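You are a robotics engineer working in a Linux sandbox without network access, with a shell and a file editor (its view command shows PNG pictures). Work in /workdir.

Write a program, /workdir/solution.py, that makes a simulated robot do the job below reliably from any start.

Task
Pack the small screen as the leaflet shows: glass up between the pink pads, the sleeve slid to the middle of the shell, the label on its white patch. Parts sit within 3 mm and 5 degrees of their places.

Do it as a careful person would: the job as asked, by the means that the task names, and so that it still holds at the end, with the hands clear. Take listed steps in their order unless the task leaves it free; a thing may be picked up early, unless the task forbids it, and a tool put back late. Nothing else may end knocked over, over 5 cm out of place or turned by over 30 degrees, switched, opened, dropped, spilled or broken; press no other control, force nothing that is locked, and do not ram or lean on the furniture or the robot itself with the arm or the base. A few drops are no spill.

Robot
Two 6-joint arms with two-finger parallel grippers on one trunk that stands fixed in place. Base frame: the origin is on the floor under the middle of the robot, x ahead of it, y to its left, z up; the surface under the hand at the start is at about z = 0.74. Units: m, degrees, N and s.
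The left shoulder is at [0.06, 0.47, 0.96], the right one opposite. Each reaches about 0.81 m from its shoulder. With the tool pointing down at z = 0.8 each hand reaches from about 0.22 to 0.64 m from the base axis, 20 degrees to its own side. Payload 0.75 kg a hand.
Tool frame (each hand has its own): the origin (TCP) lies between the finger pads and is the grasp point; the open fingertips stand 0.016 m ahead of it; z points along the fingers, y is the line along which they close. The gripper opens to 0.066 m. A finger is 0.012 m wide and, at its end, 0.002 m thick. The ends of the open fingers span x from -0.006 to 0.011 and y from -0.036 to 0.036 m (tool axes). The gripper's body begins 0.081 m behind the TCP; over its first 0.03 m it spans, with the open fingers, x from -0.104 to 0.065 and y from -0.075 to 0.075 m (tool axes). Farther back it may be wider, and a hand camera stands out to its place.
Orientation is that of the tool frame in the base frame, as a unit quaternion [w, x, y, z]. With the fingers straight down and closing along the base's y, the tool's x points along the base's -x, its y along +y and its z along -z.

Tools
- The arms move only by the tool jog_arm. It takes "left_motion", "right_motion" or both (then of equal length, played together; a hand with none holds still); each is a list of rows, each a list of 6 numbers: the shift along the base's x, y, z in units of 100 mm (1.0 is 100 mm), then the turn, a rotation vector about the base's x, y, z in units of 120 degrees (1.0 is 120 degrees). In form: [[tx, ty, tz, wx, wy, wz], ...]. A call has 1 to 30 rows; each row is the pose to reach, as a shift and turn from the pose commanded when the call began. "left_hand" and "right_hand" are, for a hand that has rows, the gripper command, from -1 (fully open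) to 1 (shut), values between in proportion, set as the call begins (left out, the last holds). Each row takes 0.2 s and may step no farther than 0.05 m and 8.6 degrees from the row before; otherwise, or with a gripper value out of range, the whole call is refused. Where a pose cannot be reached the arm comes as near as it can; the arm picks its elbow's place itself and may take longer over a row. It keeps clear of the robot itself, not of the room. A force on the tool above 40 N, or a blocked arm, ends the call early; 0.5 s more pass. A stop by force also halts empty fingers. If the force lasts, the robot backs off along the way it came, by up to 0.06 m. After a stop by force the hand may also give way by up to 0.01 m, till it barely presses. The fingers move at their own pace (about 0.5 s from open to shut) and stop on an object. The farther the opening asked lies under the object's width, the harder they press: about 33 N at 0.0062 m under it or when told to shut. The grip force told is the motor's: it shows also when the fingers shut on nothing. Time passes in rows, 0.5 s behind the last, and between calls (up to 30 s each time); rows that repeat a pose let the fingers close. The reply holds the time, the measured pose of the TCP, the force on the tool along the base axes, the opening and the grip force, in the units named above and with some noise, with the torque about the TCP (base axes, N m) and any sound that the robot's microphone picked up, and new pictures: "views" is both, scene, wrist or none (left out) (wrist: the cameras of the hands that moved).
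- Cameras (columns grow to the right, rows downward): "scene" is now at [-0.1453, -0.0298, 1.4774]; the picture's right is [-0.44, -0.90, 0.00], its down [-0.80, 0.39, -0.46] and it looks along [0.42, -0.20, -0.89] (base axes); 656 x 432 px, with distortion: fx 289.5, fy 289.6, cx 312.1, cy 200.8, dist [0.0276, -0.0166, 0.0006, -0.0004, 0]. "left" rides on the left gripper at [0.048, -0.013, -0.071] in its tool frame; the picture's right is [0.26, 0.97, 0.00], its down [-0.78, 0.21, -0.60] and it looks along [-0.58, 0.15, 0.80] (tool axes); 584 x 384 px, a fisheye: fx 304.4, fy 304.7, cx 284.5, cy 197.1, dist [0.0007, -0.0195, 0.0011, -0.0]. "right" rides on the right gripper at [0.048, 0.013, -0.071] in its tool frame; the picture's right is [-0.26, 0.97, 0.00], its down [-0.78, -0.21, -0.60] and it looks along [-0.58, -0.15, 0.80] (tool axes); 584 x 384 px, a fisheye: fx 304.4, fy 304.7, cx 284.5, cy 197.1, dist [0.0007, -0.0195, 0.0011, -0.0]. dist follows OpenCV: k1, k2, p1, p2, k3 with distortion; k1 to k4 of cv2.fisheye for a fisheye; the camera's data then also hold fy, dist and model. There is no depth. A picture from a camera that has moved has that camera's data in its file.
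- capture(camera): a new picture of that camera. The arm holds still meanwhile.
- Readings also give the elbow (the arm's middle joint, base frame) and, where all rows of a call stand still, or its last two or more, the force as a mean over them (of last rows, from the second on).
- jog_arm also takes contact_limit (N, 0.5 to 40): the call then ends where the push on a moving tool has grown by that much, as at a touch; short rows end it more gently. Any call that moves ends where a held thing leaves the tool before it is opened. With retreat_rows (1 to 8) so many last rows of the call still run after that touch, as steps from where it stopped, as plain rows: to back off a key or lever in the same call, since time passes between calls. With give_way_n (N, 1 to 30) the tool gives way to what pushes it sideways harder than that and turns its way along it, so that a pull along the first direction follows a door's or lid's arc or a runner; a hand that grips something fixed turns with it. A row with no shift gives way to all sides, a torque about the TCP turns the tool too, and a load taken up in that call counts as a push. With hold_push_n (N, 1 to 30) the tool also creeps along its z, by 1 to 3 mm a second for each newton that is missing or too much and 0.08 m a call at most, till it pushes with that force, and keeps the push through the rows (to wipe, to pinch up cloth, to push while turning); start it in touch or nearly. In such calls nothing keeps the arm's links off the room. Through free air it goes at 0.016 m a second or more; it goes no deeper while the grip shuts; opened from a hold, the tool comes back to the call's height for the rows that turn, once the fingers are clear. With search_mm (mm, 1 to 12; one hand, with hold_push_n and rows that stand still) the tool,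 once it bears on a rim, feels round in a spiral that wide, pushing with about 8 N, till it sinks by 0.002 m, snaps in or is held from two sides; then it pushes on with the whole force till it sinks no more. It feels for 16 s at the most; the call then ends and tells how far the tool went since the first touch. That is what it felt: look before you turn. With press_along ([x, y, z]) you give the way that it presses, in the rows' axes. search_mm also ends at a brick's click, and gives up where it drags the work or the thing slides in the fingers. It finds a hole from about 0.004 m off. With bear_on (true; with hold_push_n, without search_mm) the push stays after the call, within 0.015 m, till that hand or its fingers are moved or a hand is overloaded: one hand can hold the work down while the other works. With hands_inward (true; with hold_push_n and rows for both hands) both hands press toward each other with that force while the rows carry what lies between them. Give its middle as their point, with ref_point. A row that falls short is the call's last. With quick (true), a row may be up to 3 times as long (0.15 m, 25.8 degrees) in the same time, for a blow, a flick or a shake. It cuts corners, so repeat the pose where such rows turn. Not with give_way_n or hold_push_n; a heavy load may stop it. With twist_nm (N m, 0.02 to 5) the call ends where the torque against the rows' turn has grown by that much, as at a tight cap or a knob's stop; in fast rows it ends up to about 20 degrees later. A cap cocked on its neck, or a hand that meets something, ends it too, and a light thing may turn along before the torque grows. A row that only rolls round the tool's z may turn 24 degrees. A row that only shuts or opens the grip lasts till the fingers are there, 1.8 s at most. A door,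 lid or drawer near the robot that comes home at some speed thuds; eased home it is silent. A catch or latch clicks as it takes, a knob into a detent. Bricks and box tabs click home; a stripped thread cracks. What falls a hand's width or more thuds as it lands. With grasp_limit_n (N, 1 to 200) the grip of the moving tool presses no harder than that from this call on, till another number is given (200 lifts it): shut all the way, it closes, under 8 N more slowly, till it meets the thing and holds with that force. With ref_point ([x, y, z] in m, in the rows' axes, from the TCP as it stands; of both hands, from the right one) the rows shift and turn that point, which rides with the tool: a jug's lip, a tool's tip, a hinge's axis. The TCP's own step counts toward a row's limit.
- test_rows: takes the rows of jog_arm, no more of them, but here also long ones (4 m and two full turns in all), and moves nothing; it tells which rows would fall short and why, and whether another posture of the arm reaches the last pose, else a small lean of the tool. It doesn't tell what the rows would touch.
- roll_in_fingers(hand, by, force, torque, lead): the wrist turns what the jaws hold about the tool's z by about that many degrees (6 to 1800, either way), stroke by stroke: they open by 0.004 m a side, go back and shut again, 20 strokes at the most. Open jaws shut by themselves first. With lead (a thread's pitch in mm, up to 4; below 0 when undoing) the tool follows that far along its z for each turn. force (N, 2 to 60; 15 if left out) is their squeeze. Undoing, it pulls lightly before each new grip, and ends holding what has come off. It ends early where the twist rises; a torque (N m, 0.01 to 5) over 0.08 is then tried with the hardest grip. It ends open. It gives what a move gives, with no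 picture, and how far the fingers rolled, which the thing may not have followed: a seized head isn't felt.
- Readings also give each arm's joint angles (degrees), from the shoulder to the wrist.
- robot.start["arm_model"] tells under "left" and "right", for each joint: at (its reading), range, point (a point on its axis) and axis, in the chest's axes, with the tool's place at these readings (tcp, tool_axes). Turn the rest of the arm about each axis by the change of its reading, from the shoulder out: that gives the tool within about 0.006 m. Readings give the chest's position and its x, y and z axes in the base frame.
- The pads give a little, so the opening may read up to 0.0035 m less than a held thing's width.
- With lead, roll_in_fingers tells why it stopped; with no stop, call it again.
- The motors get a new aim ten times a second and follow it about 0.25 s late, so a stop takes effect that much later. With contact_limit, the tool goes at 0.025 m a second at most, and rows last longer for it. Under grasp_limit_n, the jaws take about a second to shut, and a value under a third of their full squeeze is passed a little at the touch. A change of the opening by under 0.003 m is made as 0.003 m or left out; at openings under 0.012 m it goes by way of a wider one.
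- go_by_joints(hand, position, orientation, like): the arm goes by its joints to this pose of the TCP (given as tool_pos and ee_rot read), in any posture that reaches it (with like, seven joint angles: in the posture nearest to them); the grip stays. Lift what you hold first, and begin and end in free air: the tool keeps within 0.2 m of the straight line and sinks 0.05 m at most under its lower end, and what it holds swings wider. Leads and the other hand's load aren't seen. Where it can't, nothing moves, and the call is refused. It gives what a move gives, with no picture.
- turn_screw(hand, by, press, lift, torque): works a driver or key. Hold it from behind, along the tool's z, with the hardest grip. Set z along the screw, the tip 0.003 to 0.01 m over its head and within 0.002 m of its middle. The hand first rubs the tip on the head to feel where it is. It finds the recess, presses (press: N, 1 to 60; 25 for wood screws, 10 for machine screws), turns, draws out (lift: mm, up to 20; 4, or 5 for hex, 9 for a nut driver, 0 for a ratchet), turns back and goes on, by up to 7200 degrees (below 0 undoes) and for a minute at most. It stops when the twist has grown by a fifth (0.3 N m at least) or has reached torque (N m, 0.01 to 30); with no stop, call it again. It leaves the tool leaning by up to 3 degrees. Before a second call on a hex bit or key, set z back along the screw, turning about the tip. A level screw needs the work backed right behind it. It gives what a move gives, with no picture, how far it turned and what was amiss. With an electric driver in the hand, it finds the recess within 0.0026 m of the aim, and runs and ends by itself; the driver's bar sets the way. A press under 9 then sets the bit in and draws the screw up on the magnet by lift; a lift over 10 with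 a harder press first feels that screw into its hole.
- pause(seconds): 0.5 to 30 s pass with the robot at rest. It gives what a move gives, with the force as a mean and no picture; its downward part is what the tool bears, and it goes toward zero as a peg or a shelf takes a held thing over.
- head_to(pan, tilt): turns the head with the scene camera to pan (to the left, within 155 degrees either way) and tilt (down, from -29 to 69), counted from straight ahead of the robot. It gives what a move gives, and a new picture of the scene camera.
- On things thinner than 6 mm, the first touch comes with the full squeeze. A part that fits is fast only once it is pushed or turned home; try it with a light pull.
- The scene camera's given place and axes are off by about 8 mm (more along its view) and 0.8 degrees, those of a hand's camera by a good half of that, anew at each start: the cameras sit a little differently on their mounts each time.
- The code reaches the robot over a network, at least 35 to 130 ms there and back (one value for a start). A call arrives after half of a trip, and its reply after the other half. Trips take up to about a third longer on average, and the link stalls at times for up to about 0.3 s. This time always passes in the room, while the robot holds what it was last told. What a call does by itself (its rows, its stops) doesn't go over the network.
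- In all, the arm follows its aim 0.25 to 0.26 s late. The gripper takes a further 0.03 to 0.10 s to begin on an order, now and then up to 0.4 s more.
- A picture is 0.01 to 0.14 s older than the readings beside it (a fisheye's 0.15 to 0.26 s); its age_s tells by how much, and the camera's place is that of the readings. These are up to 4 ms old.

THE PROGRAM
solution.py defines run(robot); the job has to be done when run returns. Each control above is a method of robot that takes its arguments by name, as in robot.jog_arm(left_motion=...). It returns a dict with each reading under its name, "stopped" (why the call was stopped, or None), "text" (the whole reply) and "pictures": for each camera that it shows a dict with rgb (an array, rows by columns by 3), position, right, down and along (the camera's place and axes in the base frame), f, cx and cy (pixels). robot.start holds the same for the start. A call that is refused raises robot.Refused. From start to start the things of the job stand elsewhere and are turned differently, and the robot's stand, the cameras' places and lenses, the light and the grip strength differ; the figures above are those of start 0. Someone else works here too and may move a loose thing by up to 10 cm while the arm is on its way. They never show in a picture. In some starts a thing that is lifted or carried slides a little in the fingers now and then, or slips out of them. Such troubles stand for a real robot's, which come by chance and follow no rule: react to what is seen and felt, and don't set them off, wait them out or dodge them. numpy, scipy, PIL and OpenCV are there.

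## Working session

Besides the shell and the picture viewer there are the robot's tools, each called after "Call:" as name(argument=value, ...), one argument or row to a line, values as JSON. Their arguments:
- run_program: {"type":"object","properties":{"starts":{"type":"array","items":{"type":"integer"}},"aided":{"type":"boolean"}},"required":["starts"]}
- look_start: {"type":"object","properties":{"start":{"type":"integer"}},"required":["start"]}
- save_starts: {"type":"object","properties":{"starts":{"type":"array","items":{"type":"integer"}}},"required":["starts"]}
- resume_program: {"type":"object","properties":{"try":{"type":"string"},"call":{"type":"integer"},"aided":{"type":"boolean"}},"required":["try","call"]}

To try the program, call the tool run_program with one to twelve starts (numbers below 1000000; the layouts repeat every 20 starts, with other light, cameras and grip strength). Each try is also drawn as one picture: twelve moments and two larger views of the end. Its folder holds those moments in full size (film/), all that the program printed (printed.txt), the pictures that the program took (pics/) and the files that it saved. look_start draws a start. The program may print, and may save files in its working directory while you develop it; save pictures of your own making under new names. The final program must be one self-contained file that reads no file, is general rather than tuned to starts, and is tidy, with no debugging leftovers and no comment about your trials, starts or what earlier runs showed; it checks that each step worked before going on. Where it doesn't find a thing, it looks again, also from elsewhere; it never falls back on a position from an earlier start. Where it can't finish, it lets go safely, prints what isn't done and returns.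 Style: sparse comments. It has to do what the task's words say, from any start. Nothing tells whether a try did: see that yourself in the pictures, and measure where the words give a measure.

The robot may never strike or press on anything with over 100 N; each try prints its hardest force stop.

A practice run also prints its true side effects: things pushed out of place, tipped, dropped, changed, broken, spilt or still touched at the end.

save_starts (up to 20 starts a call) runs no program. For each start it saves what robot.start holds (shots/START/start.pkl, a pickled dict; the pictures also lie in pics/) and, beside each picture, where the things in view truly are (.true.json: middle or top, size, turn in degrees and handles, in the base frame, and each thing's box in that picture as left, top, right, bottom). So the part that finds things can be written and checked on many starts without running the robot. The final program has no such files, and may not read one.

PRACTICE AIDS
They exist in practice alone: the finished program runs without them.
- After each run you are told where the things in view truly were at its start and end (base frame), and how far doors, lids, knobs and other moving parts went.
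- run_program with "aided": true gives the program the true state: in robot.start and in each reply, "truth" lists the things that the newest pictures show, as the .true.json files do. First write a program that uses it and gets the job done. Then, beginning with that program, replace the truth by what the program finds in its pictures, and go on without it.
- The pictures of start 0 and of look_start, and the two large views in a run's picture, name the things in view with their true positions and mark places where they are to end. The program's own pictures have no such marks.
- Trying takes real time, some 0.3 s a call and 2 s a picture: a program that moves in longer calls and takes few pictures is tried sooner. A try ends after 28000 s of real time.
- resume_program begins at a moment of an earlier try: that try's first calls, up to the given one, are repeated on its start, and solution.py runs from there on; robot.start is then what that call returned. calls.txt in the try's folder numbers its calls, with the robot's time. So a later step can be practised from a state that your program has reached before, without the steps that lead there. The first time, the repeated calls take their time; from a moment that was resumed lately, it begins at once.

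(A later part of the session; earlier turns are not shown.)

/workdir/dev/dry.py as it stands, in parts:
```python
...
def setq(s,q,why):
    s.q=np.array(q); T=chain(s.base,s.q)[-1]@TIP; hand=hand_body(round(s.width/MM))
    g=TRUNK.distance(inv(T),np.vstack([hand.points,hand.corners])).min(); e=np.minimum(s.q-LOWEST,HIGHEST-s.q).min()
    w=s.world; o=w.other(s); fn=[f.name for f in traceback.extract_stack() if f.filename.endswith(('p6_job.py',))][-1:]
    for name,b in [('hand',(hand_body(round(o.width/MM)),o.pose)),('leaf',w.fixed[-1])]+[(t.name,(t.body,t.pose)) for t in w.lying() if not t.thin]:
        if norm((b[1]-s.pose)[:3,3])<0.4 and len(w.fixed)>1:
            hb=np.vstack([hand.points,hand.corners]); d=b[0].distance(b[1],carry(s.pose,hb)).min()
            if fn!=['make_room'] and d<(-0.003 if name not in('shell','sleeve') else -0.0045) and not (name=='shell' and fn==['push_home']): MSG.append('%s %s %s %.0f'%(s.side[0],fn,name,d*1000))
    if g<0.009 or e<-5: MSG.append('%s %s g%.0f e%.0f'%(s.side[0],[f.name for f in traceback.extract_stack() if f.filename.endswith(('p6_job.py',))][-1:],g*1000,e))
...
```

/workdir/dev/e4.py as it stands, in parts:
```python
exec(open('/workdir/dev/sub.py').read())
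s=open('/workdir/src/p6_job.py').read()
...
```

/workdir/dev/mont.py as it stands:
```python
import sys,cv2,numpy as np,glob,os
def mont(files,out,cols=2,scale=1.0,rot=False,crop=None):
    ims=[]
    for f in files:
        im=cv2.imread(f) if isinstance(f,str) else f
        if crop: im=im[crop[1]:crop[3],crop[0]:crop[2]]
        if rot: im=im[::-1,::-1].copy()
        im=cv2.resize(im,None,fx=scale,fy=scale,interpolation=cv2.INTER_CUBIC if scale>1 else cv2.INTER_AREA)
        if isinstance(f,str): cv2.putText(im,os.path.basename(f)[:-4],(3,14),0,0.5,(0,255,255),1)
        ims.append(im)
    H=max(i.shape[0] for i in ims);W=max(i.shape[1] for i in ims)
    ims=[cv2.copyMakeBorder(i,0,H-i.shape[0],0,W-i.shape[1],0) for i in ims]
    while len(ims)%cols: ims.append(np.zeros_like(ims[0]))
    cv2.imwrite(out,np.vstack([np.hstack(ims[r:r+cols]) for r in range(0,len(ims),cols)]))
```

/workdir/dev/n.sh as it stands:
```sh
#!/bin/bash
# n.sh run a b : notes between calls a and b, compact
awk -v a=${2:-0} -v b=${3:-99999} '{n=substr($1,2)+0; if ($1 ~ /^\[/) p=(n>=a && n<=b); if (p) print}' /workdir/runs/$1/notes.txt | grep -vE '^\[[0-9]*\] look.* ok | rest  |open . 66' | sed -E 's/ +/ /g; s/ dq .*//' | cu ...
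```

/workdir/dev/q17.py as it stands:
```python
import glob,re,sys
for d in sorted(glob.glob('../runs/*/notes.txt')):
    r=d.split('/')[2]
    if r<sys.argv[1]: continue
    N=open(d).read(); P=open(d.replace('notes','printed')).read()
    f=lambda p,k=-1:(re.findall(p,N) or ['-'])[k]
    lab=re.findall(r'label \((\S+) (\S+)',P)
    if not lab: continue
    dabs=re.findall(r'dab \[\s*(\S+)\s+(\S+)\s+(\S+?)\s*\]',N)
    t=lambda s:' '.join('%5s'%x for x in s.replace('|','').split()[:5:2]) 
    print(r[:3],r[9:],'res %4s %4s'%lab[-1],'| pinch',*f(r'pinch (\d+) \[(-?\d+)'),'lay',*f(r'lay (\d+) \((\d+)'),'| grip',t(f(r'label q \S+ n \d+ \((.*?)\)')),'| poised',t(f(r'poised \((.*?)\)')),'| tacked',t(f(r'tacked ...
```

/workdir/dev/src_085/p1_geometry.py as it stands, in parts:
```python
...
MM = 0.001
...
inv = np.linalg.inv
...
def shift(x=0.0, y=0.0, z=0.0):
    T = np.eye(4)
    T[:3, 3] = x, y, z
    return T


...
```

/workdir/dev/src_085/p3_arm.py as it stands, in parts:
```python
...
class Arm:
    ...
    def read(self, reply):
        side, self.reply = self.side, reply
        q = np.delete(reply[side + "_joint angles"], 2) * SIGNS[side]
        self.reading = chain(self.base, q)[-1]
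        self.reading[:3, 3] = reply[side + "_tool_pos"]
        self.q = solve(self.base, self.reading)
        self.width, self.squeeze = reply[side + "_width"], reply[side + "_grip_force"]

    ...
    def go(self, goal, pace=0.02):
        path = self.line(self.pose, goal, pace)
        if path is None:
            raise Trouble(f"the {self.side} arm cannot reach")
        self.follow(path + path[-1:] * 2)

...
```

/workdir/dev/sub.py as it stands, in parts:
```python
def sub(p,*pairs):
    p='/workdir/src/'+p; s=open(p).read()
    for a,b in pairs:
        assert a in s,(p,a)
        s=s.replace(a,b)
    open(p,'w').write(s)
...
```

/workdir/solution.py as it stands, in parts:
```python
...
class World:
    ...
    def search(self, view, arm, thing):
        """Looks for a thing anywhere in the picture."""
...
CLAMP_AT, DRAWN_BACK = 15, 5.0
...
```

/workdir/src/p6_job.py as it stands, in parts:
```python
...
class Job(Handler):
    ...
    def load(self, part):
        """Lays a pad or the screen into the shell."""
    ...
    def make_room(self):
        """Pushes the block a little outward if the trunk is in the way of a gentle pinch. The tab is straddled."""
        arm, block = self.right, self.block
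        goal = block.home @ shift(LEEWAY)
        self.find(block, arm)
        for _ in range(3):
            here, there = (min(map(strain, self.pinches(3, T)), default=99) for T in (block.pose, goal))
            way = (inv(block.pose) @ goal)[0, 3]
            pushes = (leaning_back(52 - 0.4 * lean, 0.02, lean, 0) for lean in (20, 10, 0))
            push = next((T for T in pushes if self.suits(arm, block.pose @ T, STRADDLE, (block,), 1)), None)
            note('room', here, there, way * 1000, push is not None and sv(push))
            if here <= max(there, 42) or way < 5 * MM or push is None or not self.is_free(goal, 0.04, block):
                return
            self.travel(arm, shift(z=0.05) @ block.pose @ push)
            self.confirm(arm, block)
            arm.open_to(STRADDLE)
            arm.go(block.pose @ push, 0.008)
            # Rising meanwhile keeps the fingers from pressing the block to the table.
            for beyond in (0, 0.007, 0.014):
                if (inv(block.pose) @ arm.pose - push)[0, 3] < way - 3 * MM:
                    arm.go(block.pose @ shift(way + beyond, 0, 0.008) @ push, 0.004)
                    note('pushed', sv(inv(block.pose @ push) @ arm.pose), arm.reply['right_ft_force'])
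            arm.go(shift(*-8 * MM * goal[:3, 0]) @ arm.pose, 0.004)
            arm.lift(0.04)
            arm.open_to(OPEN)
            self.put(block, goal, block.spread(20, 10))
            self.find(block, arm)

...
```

```bash
cd /workdir/dev; python q17.py 086; for s in 120 124 126; do echo == $s; grep -nE "room|pushed|TROUBLE" ../runs/086_start$s/notes.txt | cut -c1-200; done
```

```text
086 120 res  2.5 -1.0 | pinch 35 -35 lay 40 35 | grip   1.6   0.0  -0.1 | poised   0.4  -1.2   0.1 | tacked   0.9  -4.0   0.4 | dab -1.0,1.2 -3.2,1.1
086 124 res -1.0 -0.2 | pinch 40 20 lay 40 35 | grip   2.3   0.0  -0.3 | poised   0.8  -1.2  -0.1 | tacked   0.0  -0.5   0.1 | dab -1.0,1.3 -1.5,0.9
086 126 res  1.0  0.0 | pinch 35 35 lay 40 35 | grip   1.7   0.0  -0.2 | poised  -0.6  -1.0   0.1 | tacked  -0.1  -2.9   0.3 | dab -2.2,1.2 -4.2,1.0
== 120
34:[51] room 99 42.0 41.579825401040274 (-52.0 0.0 20.0 | 180.0 0.0 180.0)
38:[57] pushed (-27.1 0.1 -5.0 | -0.2 2.8 0.2) [-13.7, -5.6, 10.3]
39:[58] pushed (-34.5 -0.1 -5.9 | -0.0 2.7 -0.0) [-15.0, -6.5, 13.9]
40:[59] pushed (-46.6 0.2 -6.2 | -0.0 1.4 0.3) [-10.1, -4.8, 8.8]
45:[65] room 42.0 42.0 0.042684699103651136 (-48.0 0.0 20.7 | 180.0 10.0 180.0)
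== 124
32:[48] room 99 39.0 39.53504739426394 (-44.0 0.0 21.4 | 180.0 20.0 180.0)
36:[56] pushed (-32.4 -1.7 6.5 | 0.1 1.0 -0.7) [-8.7, 0.2, 1.2]
37:[57] pushed (-38.5 -2.5 8.7 | 0.5 1.2 -0.7) [-8.2, 0.4, 0.0]
43:[63] room 42.0 39.0 4.568259931188701 (-48.0 0.0 20.7 | 180.0 10.0 180.0)
== 126
33:[52] room 99 42.0 40.28794341964659 (-48.0 0.0 20.7 | 180.0 10.0 180.0)
38:[58] pushed (-27.2 -1.8 0.1 | 0.8 2.1 -0.7) [-14.2, -1.4, 9.7]
39:[59] pushed (-35.6 -1.0 0.9 | 0.7 2.0 -0.5) [-12.3, -0.6, 8.1]
40:[61] TROUBLE the right arm was stopped: stopped in row 10 (right hand): the force on the tool passed its limit at 40 N (the readings are from after the stop); the commanded pose is now the measured
49:[67] room 47.0 42.0 8.97894875880889 (-48.0 0.0 20.7 | 180.0 10.0 180.0)
53:[73] pushed (-6.1 -2.1 -5.4 | 0.2 0.9 -0.2) [-2.1, -0.2, -2.5]
54:[74] pushed (-6.4 -2.4 -5.3 | 0.5 1.6 -0.4) [-17.9, -2.1, 16.9]
55:[76] TROUBLE the right arm was stopped: stopped in row 9 (right hand): the force on the tool passed its limit at 40 N (the readings are from after the stop); the commanded pose is now the measured 
62:[82] room 47.0 42.0 8.620438330757596 (-48.0 0.0 20.7 | 180.0 10.0 180.0)
66:[88] pushed (-6.2 -1.2 -6.3 | 0.2 0.6 -0.2) [-1.3, 0.3, -2.7]
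67:[89] pushed (-6.3 -1.5 -4.8 | 0.2 1.5 -0.2) [-14.0, -1.6, 14.9]
68:[90] pushed (-10.7 -1.0 -3.5 | 0.6 1.9 0.1) [-15.1, -0.6, 12.4]
73:[97] room 42.0 42.0 3.221043629177578 (-48.0 0.0 20.7 | 180.0 10.0 180.0)
193:[327] TROUBLE the screen does not lie in the shell
```

```bash
cd /workdir/dev; ./n.sh 086_start126 50 98; sed -n 56,64p ../runs/086_start126/calls.txt | cut -c1-400; cat hook.py | head -80
```

```text
[52] r block q 1.00 n 227 d 216 chi 1.4 inn (0.1 0.4 0.3 | 0.1 0.1 -0.0) (328.9 -390.8 740.0 | -0.0 -0.0 -0.0)
[52] room 99 42.0 40.28794341964659 (-48.0 0.0 20.7 | 180.0 10.0 180.0)
[55] r sleeve q 1.00 n 35 d 299 chi 2.8 inn (-4.1 -1.0 1.5 | 0.8 -0.1 -0.2) (448.6 -272.3 740.0 | -0.0 -0.0 97.9)
[55] r block q 0.99 n 229 d 186 chi 1.3 inn (0.0 0.9 -0.1 | 0.2 0.0 0.2) (329.4 -390.5 740.0 | 0.0 -0.0 1.4)
[56] open r 48.0 -> 47.6 f 0.1 moved [-0.17 0.99 -0.19]
[58] pushed (-27.2 -1.8 0.1 | 0.8 2.1 -0.7) [-14.2, -1.4, 9.7]
[59] pushed (-35.6 -1.0 0.9 | 0.7 2.0 -0.5) [-12.3, -0.6, 8.1]
[61] TROUBLE the right arm was stopped: stopped in row 10 (right hand): the force on the tool passed its limit at 40 N (the readings ar
[67] hyp (358.4 -391.6 740.0 | 0.0 0.0 0.0) q 1.00 n 229 (360.1 -390.0 740.5 | 0.0 0.0 1.4)
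[67] r block q 1.00 n 229 d 232 chi 2046.9 inn (30.7 -0.3 0.5 | 0.0 0.0 -0.0) REJECTED
[67] r block q 1.00 n 229 d 232 chi 0.3 inn (1.7 1.6 0.5 | 0.0 0.0 1.4) (360.1 -390.1 740.0 | 0.0 0.0 1.4)
[67] room 47.0 42.0 8.97894875880889 (-48.0 0.0 20.7 | 180.0 10.0 180.0)
[70] r block q 0.99 n 229 d 187 chi 0.3 inn (0.3 0.2 0.0 | 0.0 0.0 0.0) (360.2 -390.1 740.0 | 0.0 0.0 1.4)
[71] open r 48.0 -> 47.6 f 0.1 moved [-0.45 -0.65 -0.2 ]
[73] pushed (-6.1 -2.1 -5.4 | 0.2 0.9 -0.2) [-2.1, -0.2, -2.5]
[74] pushed (-6.4 -2.4 -5.3 | 0.5 1.6 -0.4) [-17.9, -2.1, 16.9]
[76] TROUBLE the right arm was stopped: stopped in row 9 (right hand): the force on the tool passed its limit at 40 N (the readings are
[82] r block q 1.00 n 227 d 216 chi 0.9 inn (0.2 0.3 0.4 | -0.0 -0.1 0.1) (360.5 -390.0 740.0 | 0.0 -0.0 1.4)
[82] room 47.0 42.0 8.620438330757596 (-48.0 0.0 20.7 | 180.0 10.0 180.0)
[85] r block q 0.99 n 229 d 187 chi 0.2 inn (0.2 0.0 0.0 | 0.0 0.0 -0.1) (360.4 -390.0 740.0 | 0.0 -0.0 1.4)
[86] open r 48.0 -> 47.6 f 0.1 moved [-0.19 0.48 0.01]
[88] pushed (-6.2 -1.2 -6.3 | 0.2 0.6 -0.2) [-1.3, 0.3, -2.7]
[89] pushed (-6.3 -1.5 -4.8 | 0.2 1.5 -0.2) [-14.0, -1.6, 14.9]
[90] pushed (-10.7 -1.0 -3.5 | 0.6 1.9 0.1) [-15.1, -0.6, 12.4]
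[97] hyp (362.6 -390.6 740.0 | 0.0 0.0 0.0) q 1.00 n 228 (365.9 -389.8 740.2 | -0.1 -0.1 1.0)
[97] r block q 1.00 n 228 d 215 chi 0.4 inn (-3.2 1.8 0.2 | -0.1 -0.1 1.8) (365.9 -389.7 740.0 | -0.0 -0.0 0.9)
[97] room 42.0 42.0 3.221043629177578 (-48.0 0.0 20.7 | 180.0 10.0 180.0)
56 86.4 s jog_arm
57 89.4 s jog_arm
58 93.6 s jog_arm
59 96.2 s jog_arm
60 98.8 s jog_arm
61 99.6 s go_by_joints
62 100.8 s jog_arm
63 103.0 s jog_arm
64 104.1 s jog_arm


import pickle, time, traceback, os
LOG = []; FITS = []; REPLAY = globals().get('REPLAY')
class Rec:
    def __init__(s, r):
        s.r = r; s.start = r.start; s.Refused = r.Refused; s.n = globals().get("CALL0", 0); LOG.append(('start', {}, r.start))
    def __getattr__(s, n):
        def f(**k):
            o = getattr(s.r, n)(**k); s.n += 1; LOG.append((n, k, o)); return o
        return f
def note(*a):
    with open('notes.txt', 'a') as f: print('[%d]' % REC.n, *a, file=f)
def sv(T): return '(%.1f %.1f %.1f | %.1f %.1f %.1f)' % (*T[:3, 3] * 1000, *Rotation.from_matrix(T[:3, :3]).as_euler('xyz', degrees=True))
_fit = Fit.__init__
def _fit2(s, view, body, guess, *a, **k):
    _fit(s, view, body, guess, *a, **k)
    if hasattr(s, 'pixels'): FITS.append((REC.n, s.pixels, s.hits, s.good))
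    World.lastfit = s
Fit.__init__ = _fit2
_absorb = World.absorb
def _absorb2(s, arm, thing, fit, *a, **k):
    before = thing.pose; cam = arm.pose @ arm.camera; m = cam @ fit.T @ from_twist(fit.rest)
    ok = _absorb(s, arm, thing, fit, *a, **k)
    LOG.append(('fit', dict(side=arm.side, name=thing.name, T=fit.T, n=REC.n, ok=ok, q=arm.q, cam=arm.camera, width=arm.width, pose=thing.pose), None))
    note('   ', arm.side[0], thing.name.ljust(10), 'q %.2f n %3d d %3.0f chi %5.1f' % (fit.quality, fit.count, norm(fit.T[:3, 3]) * 1000, s.surprise), 'inn', sv(inv(before) @ m), sv(thing.pose) if ok else 'REJECTED')
    return ok
World.absorb = _absorb2
_tl = World.track_load
def _tl2(s, view, holder):
    g = holder.grip; ok = _tl(s, view, holder); f = World.lastfit
    note('    load', holder.held.name, 'q %.2f n %d' % (f.quality, f.count), 'inn', sv(inv(g) @ holder.grip), 'grip', sv(inv(holder.grip)) if ok else 'FAILED')
    return ok
World.track_load = _tl2
_settle = Arm.settle
def _settle2(s, goal, *a, **k):
    n = REC.n; ok = _settle(s, goal, *a, **k)
    note('    settle', s.side[0], REC.n - n, 'off', sv(inv(goal) @ s.pose))
    return ok
Arm.settle = _settle2
_sink = Arm.sink_to
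def _sink2(s, h):
    n = REC.n; p = s.pose; _sink(s, h)
    note('    sink', s.side[0], REC.n - n, 'off %.1f' % ((s.pose[2, 3] - h) * 1000), 'moved', sv(inv(p) @ s.pose))
Arm.sink_to = _sink2
_open = Arm.open_to
def _open2(s, width, *a, **k):
    p = s.pose; _open(s, width, *a, **k)
    note('    open', s.side[0], '%.1f -> %.1f f %.1f' % (width * 1000, s.width * 1000, s.squeeze), 'moved', (s.pose - p)[:3, 3] * 1000)
Arm.open_to = _open2
_look = World.look
def _look2(s, arm, *wanted):
    ok = _look(s, arm, *wanted)
    cam = arm.pose @ arm.camera
    LOG.append(('dev', dict(kind='look', n=REC.n, side=arm.side, width=arm.width, cam=cam, tip=arm.pose, wanted=[t.name for t in wanted], poses={t.name: t.pose for t in s.lying()}), None))
    note('look', arm.side, [t.name for t in wanted], 'ok' if ok else 'MISSING q %.2f n %d' % (World.lastfit.quality, World.lastfit.count), sv(arm.pose), 'dq', arm.errors[:6], 'z %.1f' % (arm.errors[6] * 1000))
    return ok
World.look = _look2
_run = run
def run(robot):
    global REC
    np.set_printoptions(precision=2, suppress=True, linewidth=170)
    REC = Rec(robot)
    try: _run(REC)
    except Exception: note(traceback.format_exc()); print(traceback.format_exc()[-700:])
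    finally: pickle.dump(LOG, open('log.pkl', 'wb')); pickle.dump(FITS, open('fits.pkl', 'wb'))
_refine = World.refine
def _refine2(s, arm, thing):
    ok = _refine(s, arm, thing)
    if not ok: note('    refine failed q %.2f n %d' % (World.lastfit.quality, World.lastfit.count))
    return ok
World.refine = _refine2
def snapshot(w):
    arms={a.side:{k:(v.name if k=='held' and v else v) for k,v in vars(a).items() if k not in('robot','reply')} for a in w.arms}
    things=[{k:v for k,v in vars(t).items() if k not in('kind','body')} for t in w.things.values()]
    rest={k:v for k,v in vars(w).items() if isinstance(v,(np.ndarray,float,int,bool,np.floating)) or v is None or k=='lean'}
    return pickle.dumps(dict(arms=arms,things=things,rest=rest,fixed=[T for b,T in w.fixed],parts=[list(w.things.values()).index(p) for p in w.parts]))
SNAPS={}
_look3=World.look
def _look4(s,arm,*wanted):
```

```bash
cd /workdir/dev; cat show.py | head -30; ls ../runs/086_start126/pics | head -40; cat > q18.py <<'E'
import pickle,sys
L=pickle.load(open('../runs/%s/log.pkl'%sys.argv[1],'rb'))
n=0
for name,k,o in L:
    if name in('start','fit','dev'): continue
    n+=1
    if int(sys.argv[2])<=n<=int(sys.argv[3]):
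        s=sys.argv[4]
        print(n,name,len(k.get(s+'_motion',[])),o.get(s+'_tool_pos'),o.get(s+'_ft_force'),o.get(s+'_torque'),o.get(s+'_joint angles'),o.get('stopped') and 'STOP')
E
python q18.py 086_start126 56 92 right
```

```text
# show.py run n1 n2 ... [s=scale] [c=cols] [crop=x0,y0,x1,y1] [raw]
import sys,pickle,cv2,numpy as np,glob
from mont import mont
run=glob.glob('/workdir/runs/'+sys.argv[1])[0]; o=dict(a.split('=') for a in sys.argv[2:] if '=' in a)
L=[l for l in pickle.load(open(run+'/log.pkl','rb')) if l[0] not in('dev','fit')]; import re; _m=re.search(r'^CALL0=(\d+)',open(run+'/solution.py').read(),re.M); L=[('x',{},{})]*(int(_m[1]) if _m else 0)+L; F=pickle.load(open(run+'/fits.pkl','rb'))
s=float(o.get('s',0.8)); ims=[]; have=[i for i,l in enumerate(L) if i and l[2].get('pictures')]
ns=[]
for a in sys.argv[2:]:
    if a.isdigit(): ns.append(min(have,key=lambda i:abs(i-int(a))))
    elif '-' in a and '=' not in a: x,y=map(int,a.split('-')); ns+=[i for i in have if x<=i<=y]
for n in ns:
  for cam,p in L[n][2]['pictures'].items():
    im=cv2.resize(np.asarray(p['rgb'])[...,::-1],None,fx=s,fy=s,interpolation=cv2.INTER_CUBIC if s>1 else cv2.INTER_AREA)
    if 'g' in o: im=(255*(im/255.)**float(o['g'])).astype(np.uint8)
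    if 'raw' not in sys.argv:
        for k,px,hit,good in F:
            if k==n:
                for u,h in zip(px,hit): cv2.circle(im,tuple(((u+.5)*s-.5).round().astype(int).tolist()),1,((0,255,0) if good else (255,200,0)) if h else (0,0,255),-1)
    if cam!='scene': im=im[::-1,::-1].copy()
    if 'crop' in o: c=[int(int(v)*s) for v in o['crop'].split(',')]; im=im[c[1]:c[3],c[0]:c[2]].copy()
    cv2.putText(im,f'{n} {cam}',(3,14),0,0.5,(0,255,255),1); ims.append(im)
mont(ims,'/workdir/v/'+o.get('o','a')+'.png',int(o.get('c',3))); print(ns)
000_left.json
000_left.png
000_right.json
000_right.png
000_scene.json
000_scene.png
007_left.json
007_left.png
010_left.json
010_left.png
014_left.json
014_left.png
019_right.json
019_right.png
022_right.json
022_right.png
026_right.json
026_right.png
028_scene.json
028_scene.png
033_left.json
033_left.png
040_right.json
040_right.png
045_right.json
045_right.png
049_right.json
049_right.png
054_left.json
054_left.png
058_left.json
058_left.png
065_right.json
065_right.png
068_right.json
068_right.png
083_right.json
083_right.png
087_right.json
087_right.png
56 jog_arm 3 [0.2856, -0.3909, 0.8264] [-1.6, -0.2, 0.7] [0.01, -0.01, -0.03] [23.0, -6.0, 0.0, 149.7, -9.7, 27.0, 31.6] None
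57 jog_arm 12 [0.2848, -0.3909, 0.7771] [0.8, 1.4, 0.8] [-0.02, 0.03, -0.06] [22.6, 6.3, 0.0, 151.8, -17.6, 12.9, 39.5] None
58 jog_arm 18 [0.3134, -0.3931, 0.7816] [-14.2, -1.4, 9.7] [0.3, -0.19, 0.16] [19.7, 8.7, 0.0, 144.9, -11.4, 19.1, 29.8] None
59 jog_arm 10 [0.3218, -0.3922, 0.7823] [-12.3, -0.6, 8.1] [-0.17, -0.09, -0.08] [19.2, 9.4, 0.0, 143.2, -10.7, 19.9, 28.8] None
60 jog_arm 10 [0.3222, -0.3918, 0.7822] [-2.9, 0.4, 7.9] [-0.31, -0.04, -0.13] [19.0, 9.7, 0.0, 142.7, -9.2, 20.7, 27.3] STOP
61 go_by_joints 0 [0.3215, -0.3924, 0.7821] [0.1, -1.2, 0.5] [0.01, -0.06, 0.02] [19.0, 9.7, 0.0, 142.7, -9.5, 20.9, 27.5] None
62 jog_arm 3 [0.3228, -0.3915, 0.7822] [1.5, 1.3, -0.4] [-0.03, 0.04, -0.03] [19.0, 9.7, 0.0, 142.7, -9.3, 20.5, 27.5] None
63 jog_arm 8 [0.3207, -0.3925, 0.8121] [-0.3, 0.1, -2.0] [0.01, -0.06, -0.03] [19.0, 3.2, 0.0, 142.0, -7.0, 28.1, 25.3] None
64 jog_arm 0 [0.321, -0.3923, 0.8123] [0.0, -0.2, -2.4] [0.02, -0.02, -0.01] [19.0, 3.2, 0.0, 141.9, -7.0, 28.1, 25.3] None
65 jog_arm 7 [0.2962, -0.3937, 0.8661] [-0.4, 0.4, -2.8] [-0.03, -0.02, 0.0] [18.7, -6.8, 0.0, 138.4, -1.4, 48.2, 21.7] None
66 pause 0 [0.2965, -0.3937, 0.8663] [0.3, 0.7, -2.2] [-0.03, -0.07, -0.01] [18.7, -6.8, 0.0, 138.4, -1.4, 48.3, 21.7] None
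67 capture 0 None None None None None
68 jog_arm 7 [0.3176, -0.3928, 0.8281] [0.1, 1.0, 0.6] [-0.03, 0.05, -0.05] [19.4, -1.6, 0.0, 143.9, -7.8, 28.2, 26.4] None
69 pause 0 [0.3174, -0.3929, 0.8279] [0.6, 1.4, 1.6] [0.01, 0.06, -0.02] [19.4, -1.6, 0.0, 143.9, -7.8, 28.2, 26.4] None
70 capture 0 None None None None None
71 jog_arm 3 [0.317, -0.3935, 0.8277] [-0.4, 0.8, -1.4] [0.0, -0.01, -0.01] [19.4, -1.6, 0.0, 144.0, -8.1, 28.3, 26.7] None
72 jog_arm 12 [0.3177, -0.3914, 0.7764] [0.7, -0.5, 2.0] [-0.05, 0.06, 0.03] [19.7, 9.8, 0.0, 145.6, -14.3, 15.1, 33.4] None
73 jog_arm 7 [0.3225, -0.3935, 0.7835] [-2.1, -0.2, -2.5] [0.05, -0.01, -0.07] [18.7, 8.9, 0.0, 144.0, -10.5, 18.4, 28.4] None
74 jog_arm 7 [0.323, -0.3937, 0.7834] [-17.9, -2.1, 16.9] [0.02, -0.25, 0.08] [18.7, 9.2, 0.0, 143.4, -10.5, 19.5, 28.2] None
75 jog_arm 9 [0.3228, -0.3934, 0.7833] [-3.1, 1.5, 7.1] [-0.24, -0.02, -0.08] [18.7, 9.4, 0.0, 142.7, -9.3, 20.9, 27.0] STOP
76 go_by_joints 0 [0.322, -0.394, 0.7833] [-0.1, -1.2, 0.0] [0.06, -0.05, 0.01] [18.7, 9.4, 0.0, 142.7, -9.5, 21.1, 27.2] None
77 jog_arm 3 [0.3228, -0.3935, 0.7833] [0.9, 0.3, 1.5] [-0.01, 0.05, 0.01] [18.7, 9.4, 0.0, 142.7, -9.4, 20.8, 27.2] None
78 jog_arm 8 [0.3207, -0.394, 0.8126] [-0.3, 0.7, -2.4] [-0.03, -0.05, -0.03] [18.7, 3.0, 0.0, 142.0, -7.1, 28.1, 24.9] None
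79 jog_arm 7 [0.3272, -0.3922, 0.8647] [0.1, 0.4, -2.0] [-0.02, -0.06, -0.03] [17.0, -1.4, 0.0, 132.5, -1.4, 49.0, 19.7] None
80 jog_arm 3 [0.3274, -0.3921, 0.865] [-0.3, 0.7, -2.6] [0.02, -0.04, -0.02] [17.0, -1.5, 0.0, 132.4, -1.4, 49.0, 19.7] None
81 pause 0 [0.3277, -0.3921, 0.8652] [-0.9, 1.3, -2.2] [0.0, -0.04, -0.03] [17.0, -1.5, 0.0, 132.4, -1.4, 49.0, 19.7] None
82 capture 0 None None None None None
83 jog_arm 7 [0.3171, -0.3913, 0.8283] [1.1, -0.5, 0.7] [0.03, 0.04, 0.02] [19.9, -1.7, 0.0, 143.8, -8.3, 28.4, 27.1] None
84 pause 0 [0.3169, -0.3914, 0.8282] [2.4, 0.2, 0.6] [-0.01, 0.04, 0.03] [19.9, -1.7, 0.0, 143.9, -8.3, 28.4, 27.1] None
85 capture 0 None None None None None
86 jog_arm 3 [0.3167, -0.391, 0.8282] [-0.1, 0.0, -0.8] [0.02, 0.01, -0.04] [19.9, -1.7, 0.0, 143.9, -7.9, 28.3, 26.9] None
87 jog_arm 12 [0.3163, -0.391, 0.7776] [0.5, 0.6, 2.5] [-0.02, 0.05, 0.01] [19.7, 9.5, 0.0, 145.6, -13.0, 15.6, 32.2] None
88 jog_arm 7 [0.3225, -0.3923, 0.7845] [-1.3, 0.3, -2.7] [0.0, -0.05, 0.01] [19.0, 8.6, 0.0, 144.1, -11.2, 18.3, 29.4] None
89 jog_arm 6 [0.3231, -0.3927, 0.783] [-14.0, -1.6, 14.9] [0.07, -0.23, -0.07] [18.8, 9.2, 0.0, 143.5, -9.9, 19.1, 27.9] None
90 jog_arm 9 [0.3278, -0.3921, 0.7825] [-15.1, -0.6, 12.4] [-0.46, -0.09, -0.1] [18.7, 10.0, 0.0, 142.1, -10.1, 20.2, 28.3] None
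91 jog_arm 6 [0.3191, -0.3919, 0.7831] [2.8, 0.7, -1.8] [-0.06, 0.02, 0.01] [19.3, 8.9, 0.0, 143.8, -10.3, 19.6, 29.3] None
92 jog_arm 10 [0.3178, -0.3926, 0.8227] [-1.4, 0.1, -2.7] [0.03, -0.01, 0.01] [19.5, 0.4, 0.0, 142.6, -7.5, 29.6, 26.4] None
```

```bash
cd /workdir; python - <<'E'
exec(open('/workdir/dev/sub.py').read())
sub('p6_job.py',("""            for beyond in (0, 0.007, 0.014):
                if (inv(block.pose) @ arm.pose - push)[0, 3] < way - 3 * MM:
                    arm.go(block.pose @ shift(way + beyond, 0, 0.008) @ push, 0.004)
""","""            for beyond in (0, 5 * MM, 10 * MM):
                ahead, _, risen = (inv(block.pose) @ arm.pose - push)[:3, 3]
                if ahead < way - 3 * MM:
                    arm.go(block.pose @ shift(way + beyond, 0, risen + 8 * MM) @ push, 0.004)
"""))
E
cd dev; cat res.py; cat y15.py | cut -c1-200; python q17.py 070
```

```text
# res.py RUN CALL codefile : builds solution.py that goes on from the world state at that call (a look)
import sys,pickle,base64,zlib,glob,os,subprocess
d=glob.glob('/workdir/runs/'+sys.argv[1])[0]; call=int(sys.argv[2])
if os.path.exists(d+'/snaps.pkl'):
    S=pickle.load(open(d+'/snaps.pkl','rb')); assert call in S,sorted(S); blob=S[call]
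else:
    from replay import *
    G,loc=replay(sys.argv[1],call+1); h=open('/workdir/dev/hook.py').read(); exec(h[h.index('def snapshot'):h.index('SNAPS={}')],G); blob=G['snapshot'](loc['run']['w'])
open('/workdir/dev/xr.py','w').write('''

import base64,zlib,pickle
CALL0=%d
STATE=pickle.loads(zlib.decompress(base64.b64decode(%r)))
def restore(robot):
    def init(s,robot,side): s.trunk_gap=0.011; vars(s).update(STATE['arms'][side]); s.robot=robot
    Arm.__init__=init; w=Job(robot); T=list(w.things.values())
    for t,d in zip(T,STATE['things']): vars(t).update(d)
    vars(w).update(STATE['rest']); w.last_view=None; w.parts=[T[i] for i in STATE['parts']]
    w.fixed=list(zip((TRUNK,LEAFLET),STATE['fixed'])); w.shell.body=shell_body(w.level)
    for a in w.arms:
        if a.held: a.held=[t for t in T if t.name==a.held][0]
    return w
'''%(call,base64.b64encode(zlib.compress(blob)))+open('/workdir/dev/'+sys.argv[3]).read())
print(subprocess.run('./build.sh dev/xr.py dev/hook.py',shell=True,cwd='/workdir',capture_output=True,text=True).stdout)
def run(robot):
    job=restore(robot); job.block.home=job.block.pose
    for step in (job.make_room,job.bring_label,job.lay_label,job.smooth,lambda: job.slide((2.2, 2.2, 2.5)),job.inspect):
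        job.attempt(step,2)
    job.withdraw()
073 61 res -3.5  0.5 | pinch 50 0 lay 55 35 | grip   4.2  -0.0  -0.1 | poised  -0.4  -0.1   0.2 | tacked   0.0   0.3   0.2 | dab -1.2,1.4 -1.8,0.8
073 62 res -0.5 -0.0 | pinch 35 -20 lay 40 35 | grip   1.7  -0.0   0.1 | poised  -0.4   0.2   0.1 | tacked  -0.4  -0.8   0.3 | dab -1.2,1.5 -1.9,0.9
073 63 res  0.0  1.0 | pinch 35 20 lay 40 35 | grip   0.6   0.0  -0.2 | poised  -0.1  -0.2  -0.1 | tacked  -0.4  -2.3  -0.0 | dab -1.9,1.5 -3.0,1.3
073 65 res  0.0  0.0 | pinch 35 20 lay 40 35 | grip   1.3   0.0  -0.2 | poised  -0.7  -0.1  -0.3 | tacked  -0.7  -1.7  -0.3 | dab -0.9,2.0 -1.0,1.3
073 67 res  0.0 -0.0 | pinch 35 -20 lay 45 35 | grip   0.7   0.0   0.1 | poised   0.2  -0.7   0.4 | tacked   0.6  -0.0   0.4 | dab -0.1,1.6 -0.6,0.9
073 68 res -1.5  0.5 | pinch 45 0 lay 40 35 | grip   0.2   0.0   0.0 | poised  -0.8   0.3   0.1 | tacked  -0.9  -1.0   0.1 | dab -1.7,1.4 -3.0,0.7
073 71 res -2.5  0.3 | pinch 50 20 lay 40 35 | grip   3.5   0.0  -0.3 | poised  -1.0   1.1  -0.2 | tacked  -1.0   1.0  -0.1 | dab -1.0,2.0 -1.2,0.7
074 61 res  0.0  0.5 | pinch - lay - | grip     - | poised     - | tacked     - | dab
075 61 res  0.0  1.0 | pinch - lay - | grip     - | poised     - | tacked     - | dab
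076 79 res -1.5 -1.7 | pinch 35 -20 lay 40 35 | grip  -0.9   0.0  -0.2 | poised  -0.2   0.9   0.5 | tacked  -0.3   1.0   0.7 | dab -1.7,2.2 -3.5,1.5
077 80 res  1.5  0.5 | pinch 65 -20 lay 40 35 | grip   2.3   0.0  -0.3 | poised  -0.1  -1.4   0.3 | tacked  -0.0  -3.4   0.5 | dab -2.3,1.6 -3.7,1.1
077 81 res  0.5  0.5 | pinch 40 -50 lay 40 35 | grip   8.5   0.0  -0.0 | poised  -0.6   0.2   1.0 | tacked  -0.8   0.1   1.2 | dab -0.7,2.1 -1.5,1.3
077 82 res  1.5  0.1 | pinch 35 -20 lay 40 35 | grip   0.2   0.0  -0.4 | poised  -0.7  -1.7  -0.1 | tacked   0.4  -2.1  -0.0 | dab -0.2,1.6 -0.8,1.3
077 83 res  1.5 -0.5 | pinch 35 20 lay 40 35 | grip   1.4   0.0  -0.2 | poised  -0.5  -0.1  -0.3 | tacked  -0.8  -1.6  -0.2 | dab -1.2,1.7 -1.5,1.2
077 85 res  1.5 -1.0 | pinch 40 20 lay 40 35 | grip   1.6   0.0  -0.1 | poised   0.2  -0.4  -0.3 | tacked  -3.1  -4.9   0.0 | dab -6.2,1.6 -7.8,1.2
077 87 res  1.5 -0.5 | pinch 50 20 lay 40 35 | grip   7.0   0.0  -0.2 | poised   0.5  -1.3   0.4 | tacked  -1.5  -1.8   0.6 | dab -2.9,1.3 -4.1,1.0
077 88 res  1.5 -0.1 | pinch 35 20 lay 40 35 | grip  -0.9   0.0  -0.1 | poised   0.6  -0.2  -0.4 | tacked  -0.0  -0.9  -0.3 | dab -1.5,1.0 -2.4,0.6
077 89 res  2.0  0.4 | pinch 50 20 lay 45 35 | grip   4.5   0.0  -0.4 | poised   0.4  -1.8   0.1 | tacked  -1.0  -6.4   0.7 | dab -4.4,2.1 -5.8,1.2
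081 84 res -1.0  0.8 | pinch 35 20 lay 40 35 | grip   1.0   0.0  -0.2 | poised  -0.1   0.3   0.2 | tacked   0.7   0.5   0.4 | dab -0.9,1.0 -2.4,0.8
084 84 res  2.0  0.4 | pinch 35 20 lay 40 35 | grip   1.3   0.0  -0.3 | poised   0.6  -1.3   0.0 | tacked  -0.3  -3.0   0.1 | dab -1.9,0.9 -3.1,0.8
085 100 res  1.0  1.0 | pinch 35 -35 lay 40 35 | grip   0.2   0.0  -0.2 | poised   0.6  -1.8   0.1 | tacked   0.8  -2.6   0.2 | dab -0.7,1.1 -1.3,1.0
085 101 res  0.5 -0.4 | pinch 35 20 lay 40 35 | grip   1.0   0.0  -0.3 | poised  -0.4   0.3  -0.2 | tacked  -0.3  -0.2  -0.2 | dab -0.2,2.0 -0.7,1.1
085 104 res  2.0 -0.5 | pinch 35 0 lay 40 35 | grip   1.8   0.0  -0.2 | poised   0.7  -0.9  -0.0 | tacked   1.0  -1.0  -0.0 | dab 1.2,1.6 1.0,1.0
085 106 res -0.5  0.5 | pinch 35 35 lay 40 35 | grip   3.5   0.0  -0.4 | poised  -0.0  -1.0  -0.3 | tacked   0.5  -1.7  -0.2 | dab -0.9,1.7 -1.6,1.3
085 108 res -0.0 -0.5 | pinch 35 20 lay 40 35 | grip  12.3   0.0  -0.2 | poised  -0.5   1.0  -0.1 | tacked  -2.3  -1.2   0.2 | dab -5.1,2.1 -6.3,1.0
085 91 res  0.5 -0.6 | pinch 40 35 lay 40 35 | grip   1.0   0.0   0.1 | poised  -0.6  -1.0  -0.2 | tacked  -0.6  -2.4  -0.1 | dab -0.6,0.9 -1.3,0.9
085 94 res -1.5 -1.0 | pinch 35 20 lay 45 35 | grip   3.6   0.0  -0.2 | poised  -0.4   0.5   0.1 | tacked  -0.9   1.2   0.2 | dab -0.1,2.0 0.0,0.8
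085 95 res -0.5 -1.5 | pinch 35 -35 lay 40 35 | grip   2.4   0.0   0.3 | poised  -0.0  -0.7   0.1 | tacked  -1.6  -3.3   0.3 | dab -2.9,1.8 -3.4,1.6
085 98 res -0.5 -0.5 | pinch 35 -35 lay 40 35 | grip  -0.5   0.1  -0.4 | poised   0.0  -0.4   0.1 | tacked  -0.3  -2.3   0.2 | dab -1.4,1.2 -2.5,1.0
085 99 res  1.5  1.0 | pinch 35 -20 lay 40 35 | grip   2.2   0.0  -0.1 | poised  -0.3  -0.7   0.5 | tacked  -0.3  -0.4   0.5 | dab -0.4,1.9 -0.7,1.1
086 120 res  2.5 -1.0 | pinch 35 -35 lay 40 35 | grip   1.6   0.0  -0.1 | poised   0.4  -1.2   0.1 | tacked   0.9  -4.0   0.4 | dab -1.0,1.2 -3.2,1.1
086 124 res -1.0 -0.2 | pinch 40 20 lay 40 35 | grip   2.3   0.0  -0.3 | poised   0.8  -1.2  -0.1 | tacked   0.0  -0.5   0.1 | dab -1.0,1.3 -1.5,0.9
086 126 res  1.0  0.0 | pinch 35 35 lay 40 35 | grip   1.7   0.0  -0.2 | poised  -0.6  -1.0   0.1 | tacked  -0.1  -2.9   0.3 | dab -2.2,1.2 -4.2,1.0
```

```bash
cd /workdir/dev; cat > q19.py <<'E'
import glob,re,sys,numpy as np
rows=[]
for d in sorted(glob.glob('../runs/*/notes.txt')):
    r=d.split('/')[2]
    if r<sys.argv[1]: continue
    N=open(d).read(); P=open(d.replace('notes','printed')).read(); S=open(d.replace('notes.txt','solution.py')).read()
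    lab=re.findall(r'label \((\S+) (\S+)',P)
    g=lambda p:[float(x) for x in re.findall(p,N)[-1].replace('|','').split()]
    try: po,ta,gr=g(r'poised \((.*?)\)'),g(r'tacked \((.*?)\)'),g(r'label q \S+ n \d+ \((.*?)\)')
    except IndexError: continue
    if not lab: continue
    c=re.search(r'CLAMP_AT, DRAWN_BACK = (\S+), (\S+)',S)
    if not c: continue
    sl=float(re.findall(r'lay (\d+) ',N)[-1])
    dabs=[list(map(float,x)) for x in re.findall(r'dab \[\s*(\S+)\s+(\S+)\s+(\S+?)\s*\]',N)][-2:]
    rows.append(dict(r=r,res=float(lab[-1][0]),resy=float(lab[-1][1]),clamp=float(c[1]),db=float(c[2]),px=po[0],py=po[1],pz=po[2],proll=po[3],pp=po[4],pyaw=po[5],tx=ta[0],ty=ta[1],tz=ta[2],gx=gr[0],gz=gr[2],sl=sl,dx=dabs[0][0],dy=dabs[0][1],dx2=dabs[1][0]))
import collections
print(collections.Counter((x['r'][:3],x['clamp'],x['db']) for x in rows))
R=[x for x in rows if x['clamp']==15]
A=lambda k:np.array([x[k] for x in R])
y=A('res')-(A('db')-5.0)
print(len(R),'mean',y.mean(),'sd',y.std(ddof=1))
for ks in (['px'],['pz'],['px','pz'],['tx','tz'],['px','pz','sl'],['px','pz','sl','dx'],['px','pz','sl','gx'],['px','pz','sl','pp'],['px','pz','tx','tz','sl']):
    X=np.c_[np.ones(len(R)),np.array([A(k)-(40 if k=='sl' else 0) for k in ks]).T]
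    b=np.linalg.lstsq(X,y,rcond=None)[0]; e=y-X@b; s=np.sqrt(e@e/(len(y)-len(b))); se=s*np.sqrt(np.diag(np.linalg.inv(X.T@X)))
    print(ks,' '.join('%.2f±%.2f'%z for z in zip(b,se)),'sd %.2f'%s)
y=A('resy'); print('y',y.mean(),y.std())
for ks in (['py'],['ty'],['py','pyaw'],['py','dy'],['py','proll']):
    X=np.c_[np.ones(len(R)),np.array([A(k) for k in ks]).T]
    b=np.linalg.lstsq(X,y,rcond=None)[0]; e=y-X@b; s=np.sqrt(e@e/(len(y)-len(b))); se=s*np.sqrt(np.diag(np.linalg.inv(X.T@X)))
    print(ks,' '.join('%.2f±%.2f'%z for z in zip(b,se)),'sd %.2f'%s)
E
python q19.py 050
```

```text
Traceback (most recent call last):
  File "/workdir/dev/q19.py", line 16, in <module>
    rows.append(dict(r=r,res=float(lab[-1][0]),resy=float(lab[-1][1]),clamp=float(c[1]),db=float(c[2]),px=po[0],py=po[1],pz=po[2],proll=po[3],pp=po[4],pyaw=po[5],tx=ta[0],ty=ta[1],tz=ta[2],gx=gr[0],gz=gr[2],sl=sl,dx=dabs[0][0],dy=dabs[0][1],dx2=dabs[1][0]))
                                                                                                                                                                                                                                                     ~~~~^^^
IndexError: list index out of range
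```

```bash
cd /workdir/dev; sed -i 's/^    rows.append(dict(r=r/    if len(dabs)==2: rows.append(dict(r=r/' q19.py; python q19.py 050
```

```text
Counter({('085', 15.0, 5.0): 10, ('077', 16.0, 5.8): 8, ('073', 15.0, 4.8): 7, ('086', 15.0, 5.0): 3, ('068', 15.0, 3.3): 1, ('076', 16.0, 5.8): 1, ('081', 15.0, 5.0): 1, ('084', 15.0, 5.0): 1})
23 mean -0.039130434782608636 sd 1.3839137947518074
['px'] 0.15±0.27 1.30±0.53 sd 1.25
['pz'] -0.29±0.27 -0.83±0.29 sd 1.20
['px', 'pz'] -0.13±0.32 0.59±0.69 -0.60±0.40 sd 1.21
['tx', 'tz'] -0.54±0.30 0.51±0.29 -0.54±0.15 sd 1.08
['px', 'pz', 'sl'] 0.08±0.28 0.50±0.58 -0.58±0.33 -0.20±0.06 sd 1.01
['px', 'pz', 'sl', 'dx'] 0.11±0.40 0.49±0.59 -0.57±0.35 -0.20±0.07 0.02±0.19 sd 1.03
['px', 'pz', 'sl', 'gx'] 0.02±0.36 0.49±0.59 -0.61±0.35 -0.21±0.07 0.03±0.09 sd 1.03
['px', 'pz', 'sl', 'pp'] 0.01±0.28 0.32±0.58 -0.64±0.33 -0.23±0.07 1.44±1.08 sd 0.99
['px', 'pz', 'tx', 'tz', 'sl'] -0.10±0.33 0.44±0.62 0.03±0.49 0.44±0.37 -0.37±0.24 -0.17±0.07 sd 0.99
y -0.039130434782608685 0.6806257545592704
['py'] -0.05±0.10 0.87±0.18 sd 0.49
['ty'] 0.01±0.07 0.59±0.07 sd 0.33
['py', 'pyaw'] 0.06±0.14 0.92±0.19 -1.00±0.91 sd 0.49
['py', 'dy'] -0.04±0.11 0.90±0.20 -0.06±0.13 sd 0.50
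['py', 'proll'] -0.05±0.11 0.87±0.19 -0.02±0.31 sd 0.50
```

```bash
cd /workdir/dev; for r in ../runs/085* ../runs/086*; do echo == $r; grep -B1 -E "poised" $r/notes.txt | grep -v '^--' | sed -E 's/ +/ /g' | awk '/settle/{n=$4} /poised/{print $1, "nudges", n, $3,$4,$5}' | tr '\n' ';'; grep tacked $r/notes.txt; done; python show.py 086_start120 400-470 s=0.5 c=4
```

```text
== ../runs/085_start100
[473] nudges 1 (0.5 -0.4 0.2;[476] nudges 0 (0.6 1.0 -1.8;[478] tacked (0.8 1.3 -2.6 | 0.1 0.2 0.3)
== ../runs/085_start101
[463] nudges 1 (-0.4 0.6 0.4;[465] nudges 0 (-0.4 -0.1 0.3;[469] tacked (-0.3 -0.4 -0.2 | 0.2 -0.2 0.1)
== ../runs/085_start104
[375] nudges 1 (0.0 0.3 -0.7;[384] nudges 0 (0.7 -0.6 -0.9;[389] tacked (1.0 -0.7 -1.0 | -0.4 -0.0 0.0)
== ../runs/085_start106
[436] nudges 1 (-0.3 -0.2 0.1;[444] nudges 1 (-0.0 0.2 -1.0;[447] tacked (0.5 0.9 -1.7 | 0.5 -0.2 0.4)
== ../runs/085_start108
[459] nudges 5 (-0.3 -0.2 1.2;[462] nudges 0 (-0.5 -0.8 1.0;[467] tacked (-2.3 -2.0 -1.2 | 1.0 0.2 -0.3)
== ../runs/085_start91
[630] nudges 1 (-0.1 0.5 -1.1;[632] nudges 0 (-0.6 -0.0 -1.0;[635] tacked (-0.6 -0.4 -2.4 | 0.4 -0.1 0.2)
== ../runs/085_start94
[429] nudges 7 (0.2 -0.4 -0.8;[431] nudges 0 (-0.4 -0.8 0.5;[433] tacked (-0.9 -1.6 1.2 | -0.8 0.2 0.2)
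== ../runs/085_start95
[544] nudges 1 (0.2 0.2 -1.1;[547] nudges 0 (-0.0 -0.8 -0.7;[551] tacked (-1.6 -1.9 -3.3 | -0.2 0.3 0.1)
== ../runs/085_start98
[368] nudges 0 (0.2 0.1 0.9;[370] nudges 0 (0.0 -0.3 -0.4;[373] tacked (-0.3 -0.8 -2.3 | -0.2 0.2 -0.1)
== ../runs/085_start99
[480] nudges 6 (0.5 0.6 -0.2;[492] nudges 1 (-0.3 0.2 -0.7;[495] tacked (-0.3 1.5 -0.4 | -0.1 0.5 0.2)
== ../runs/086_start120
[418] nudges 2 (0.5 -0.3 -0.9;[420] nudges 0 (0.4 -0.7 -1.2;[423] tacked (0.9 -1.6 -4.0 | 0.0 0.4 -0.3)
== ../runs/086_start124
[406] nudges 4 (0.5 0.6 -1.1;[410] nudges 2 (0.8 0.9 -1.2;[413] tacked (0.0 0.1 -0.5 | -0.4 0.1 0.1)
== ../runs/086_start126
[708] nudges 1 (-0.2 -0.2 0.3;[716] nudges 2 (-0.6 -0.5 -1.0;[721] tacked (-0.1 0.3 -2.9 | -0.1 0.3 0.3)
[404, 412, 414, 430, 435, 440]
```

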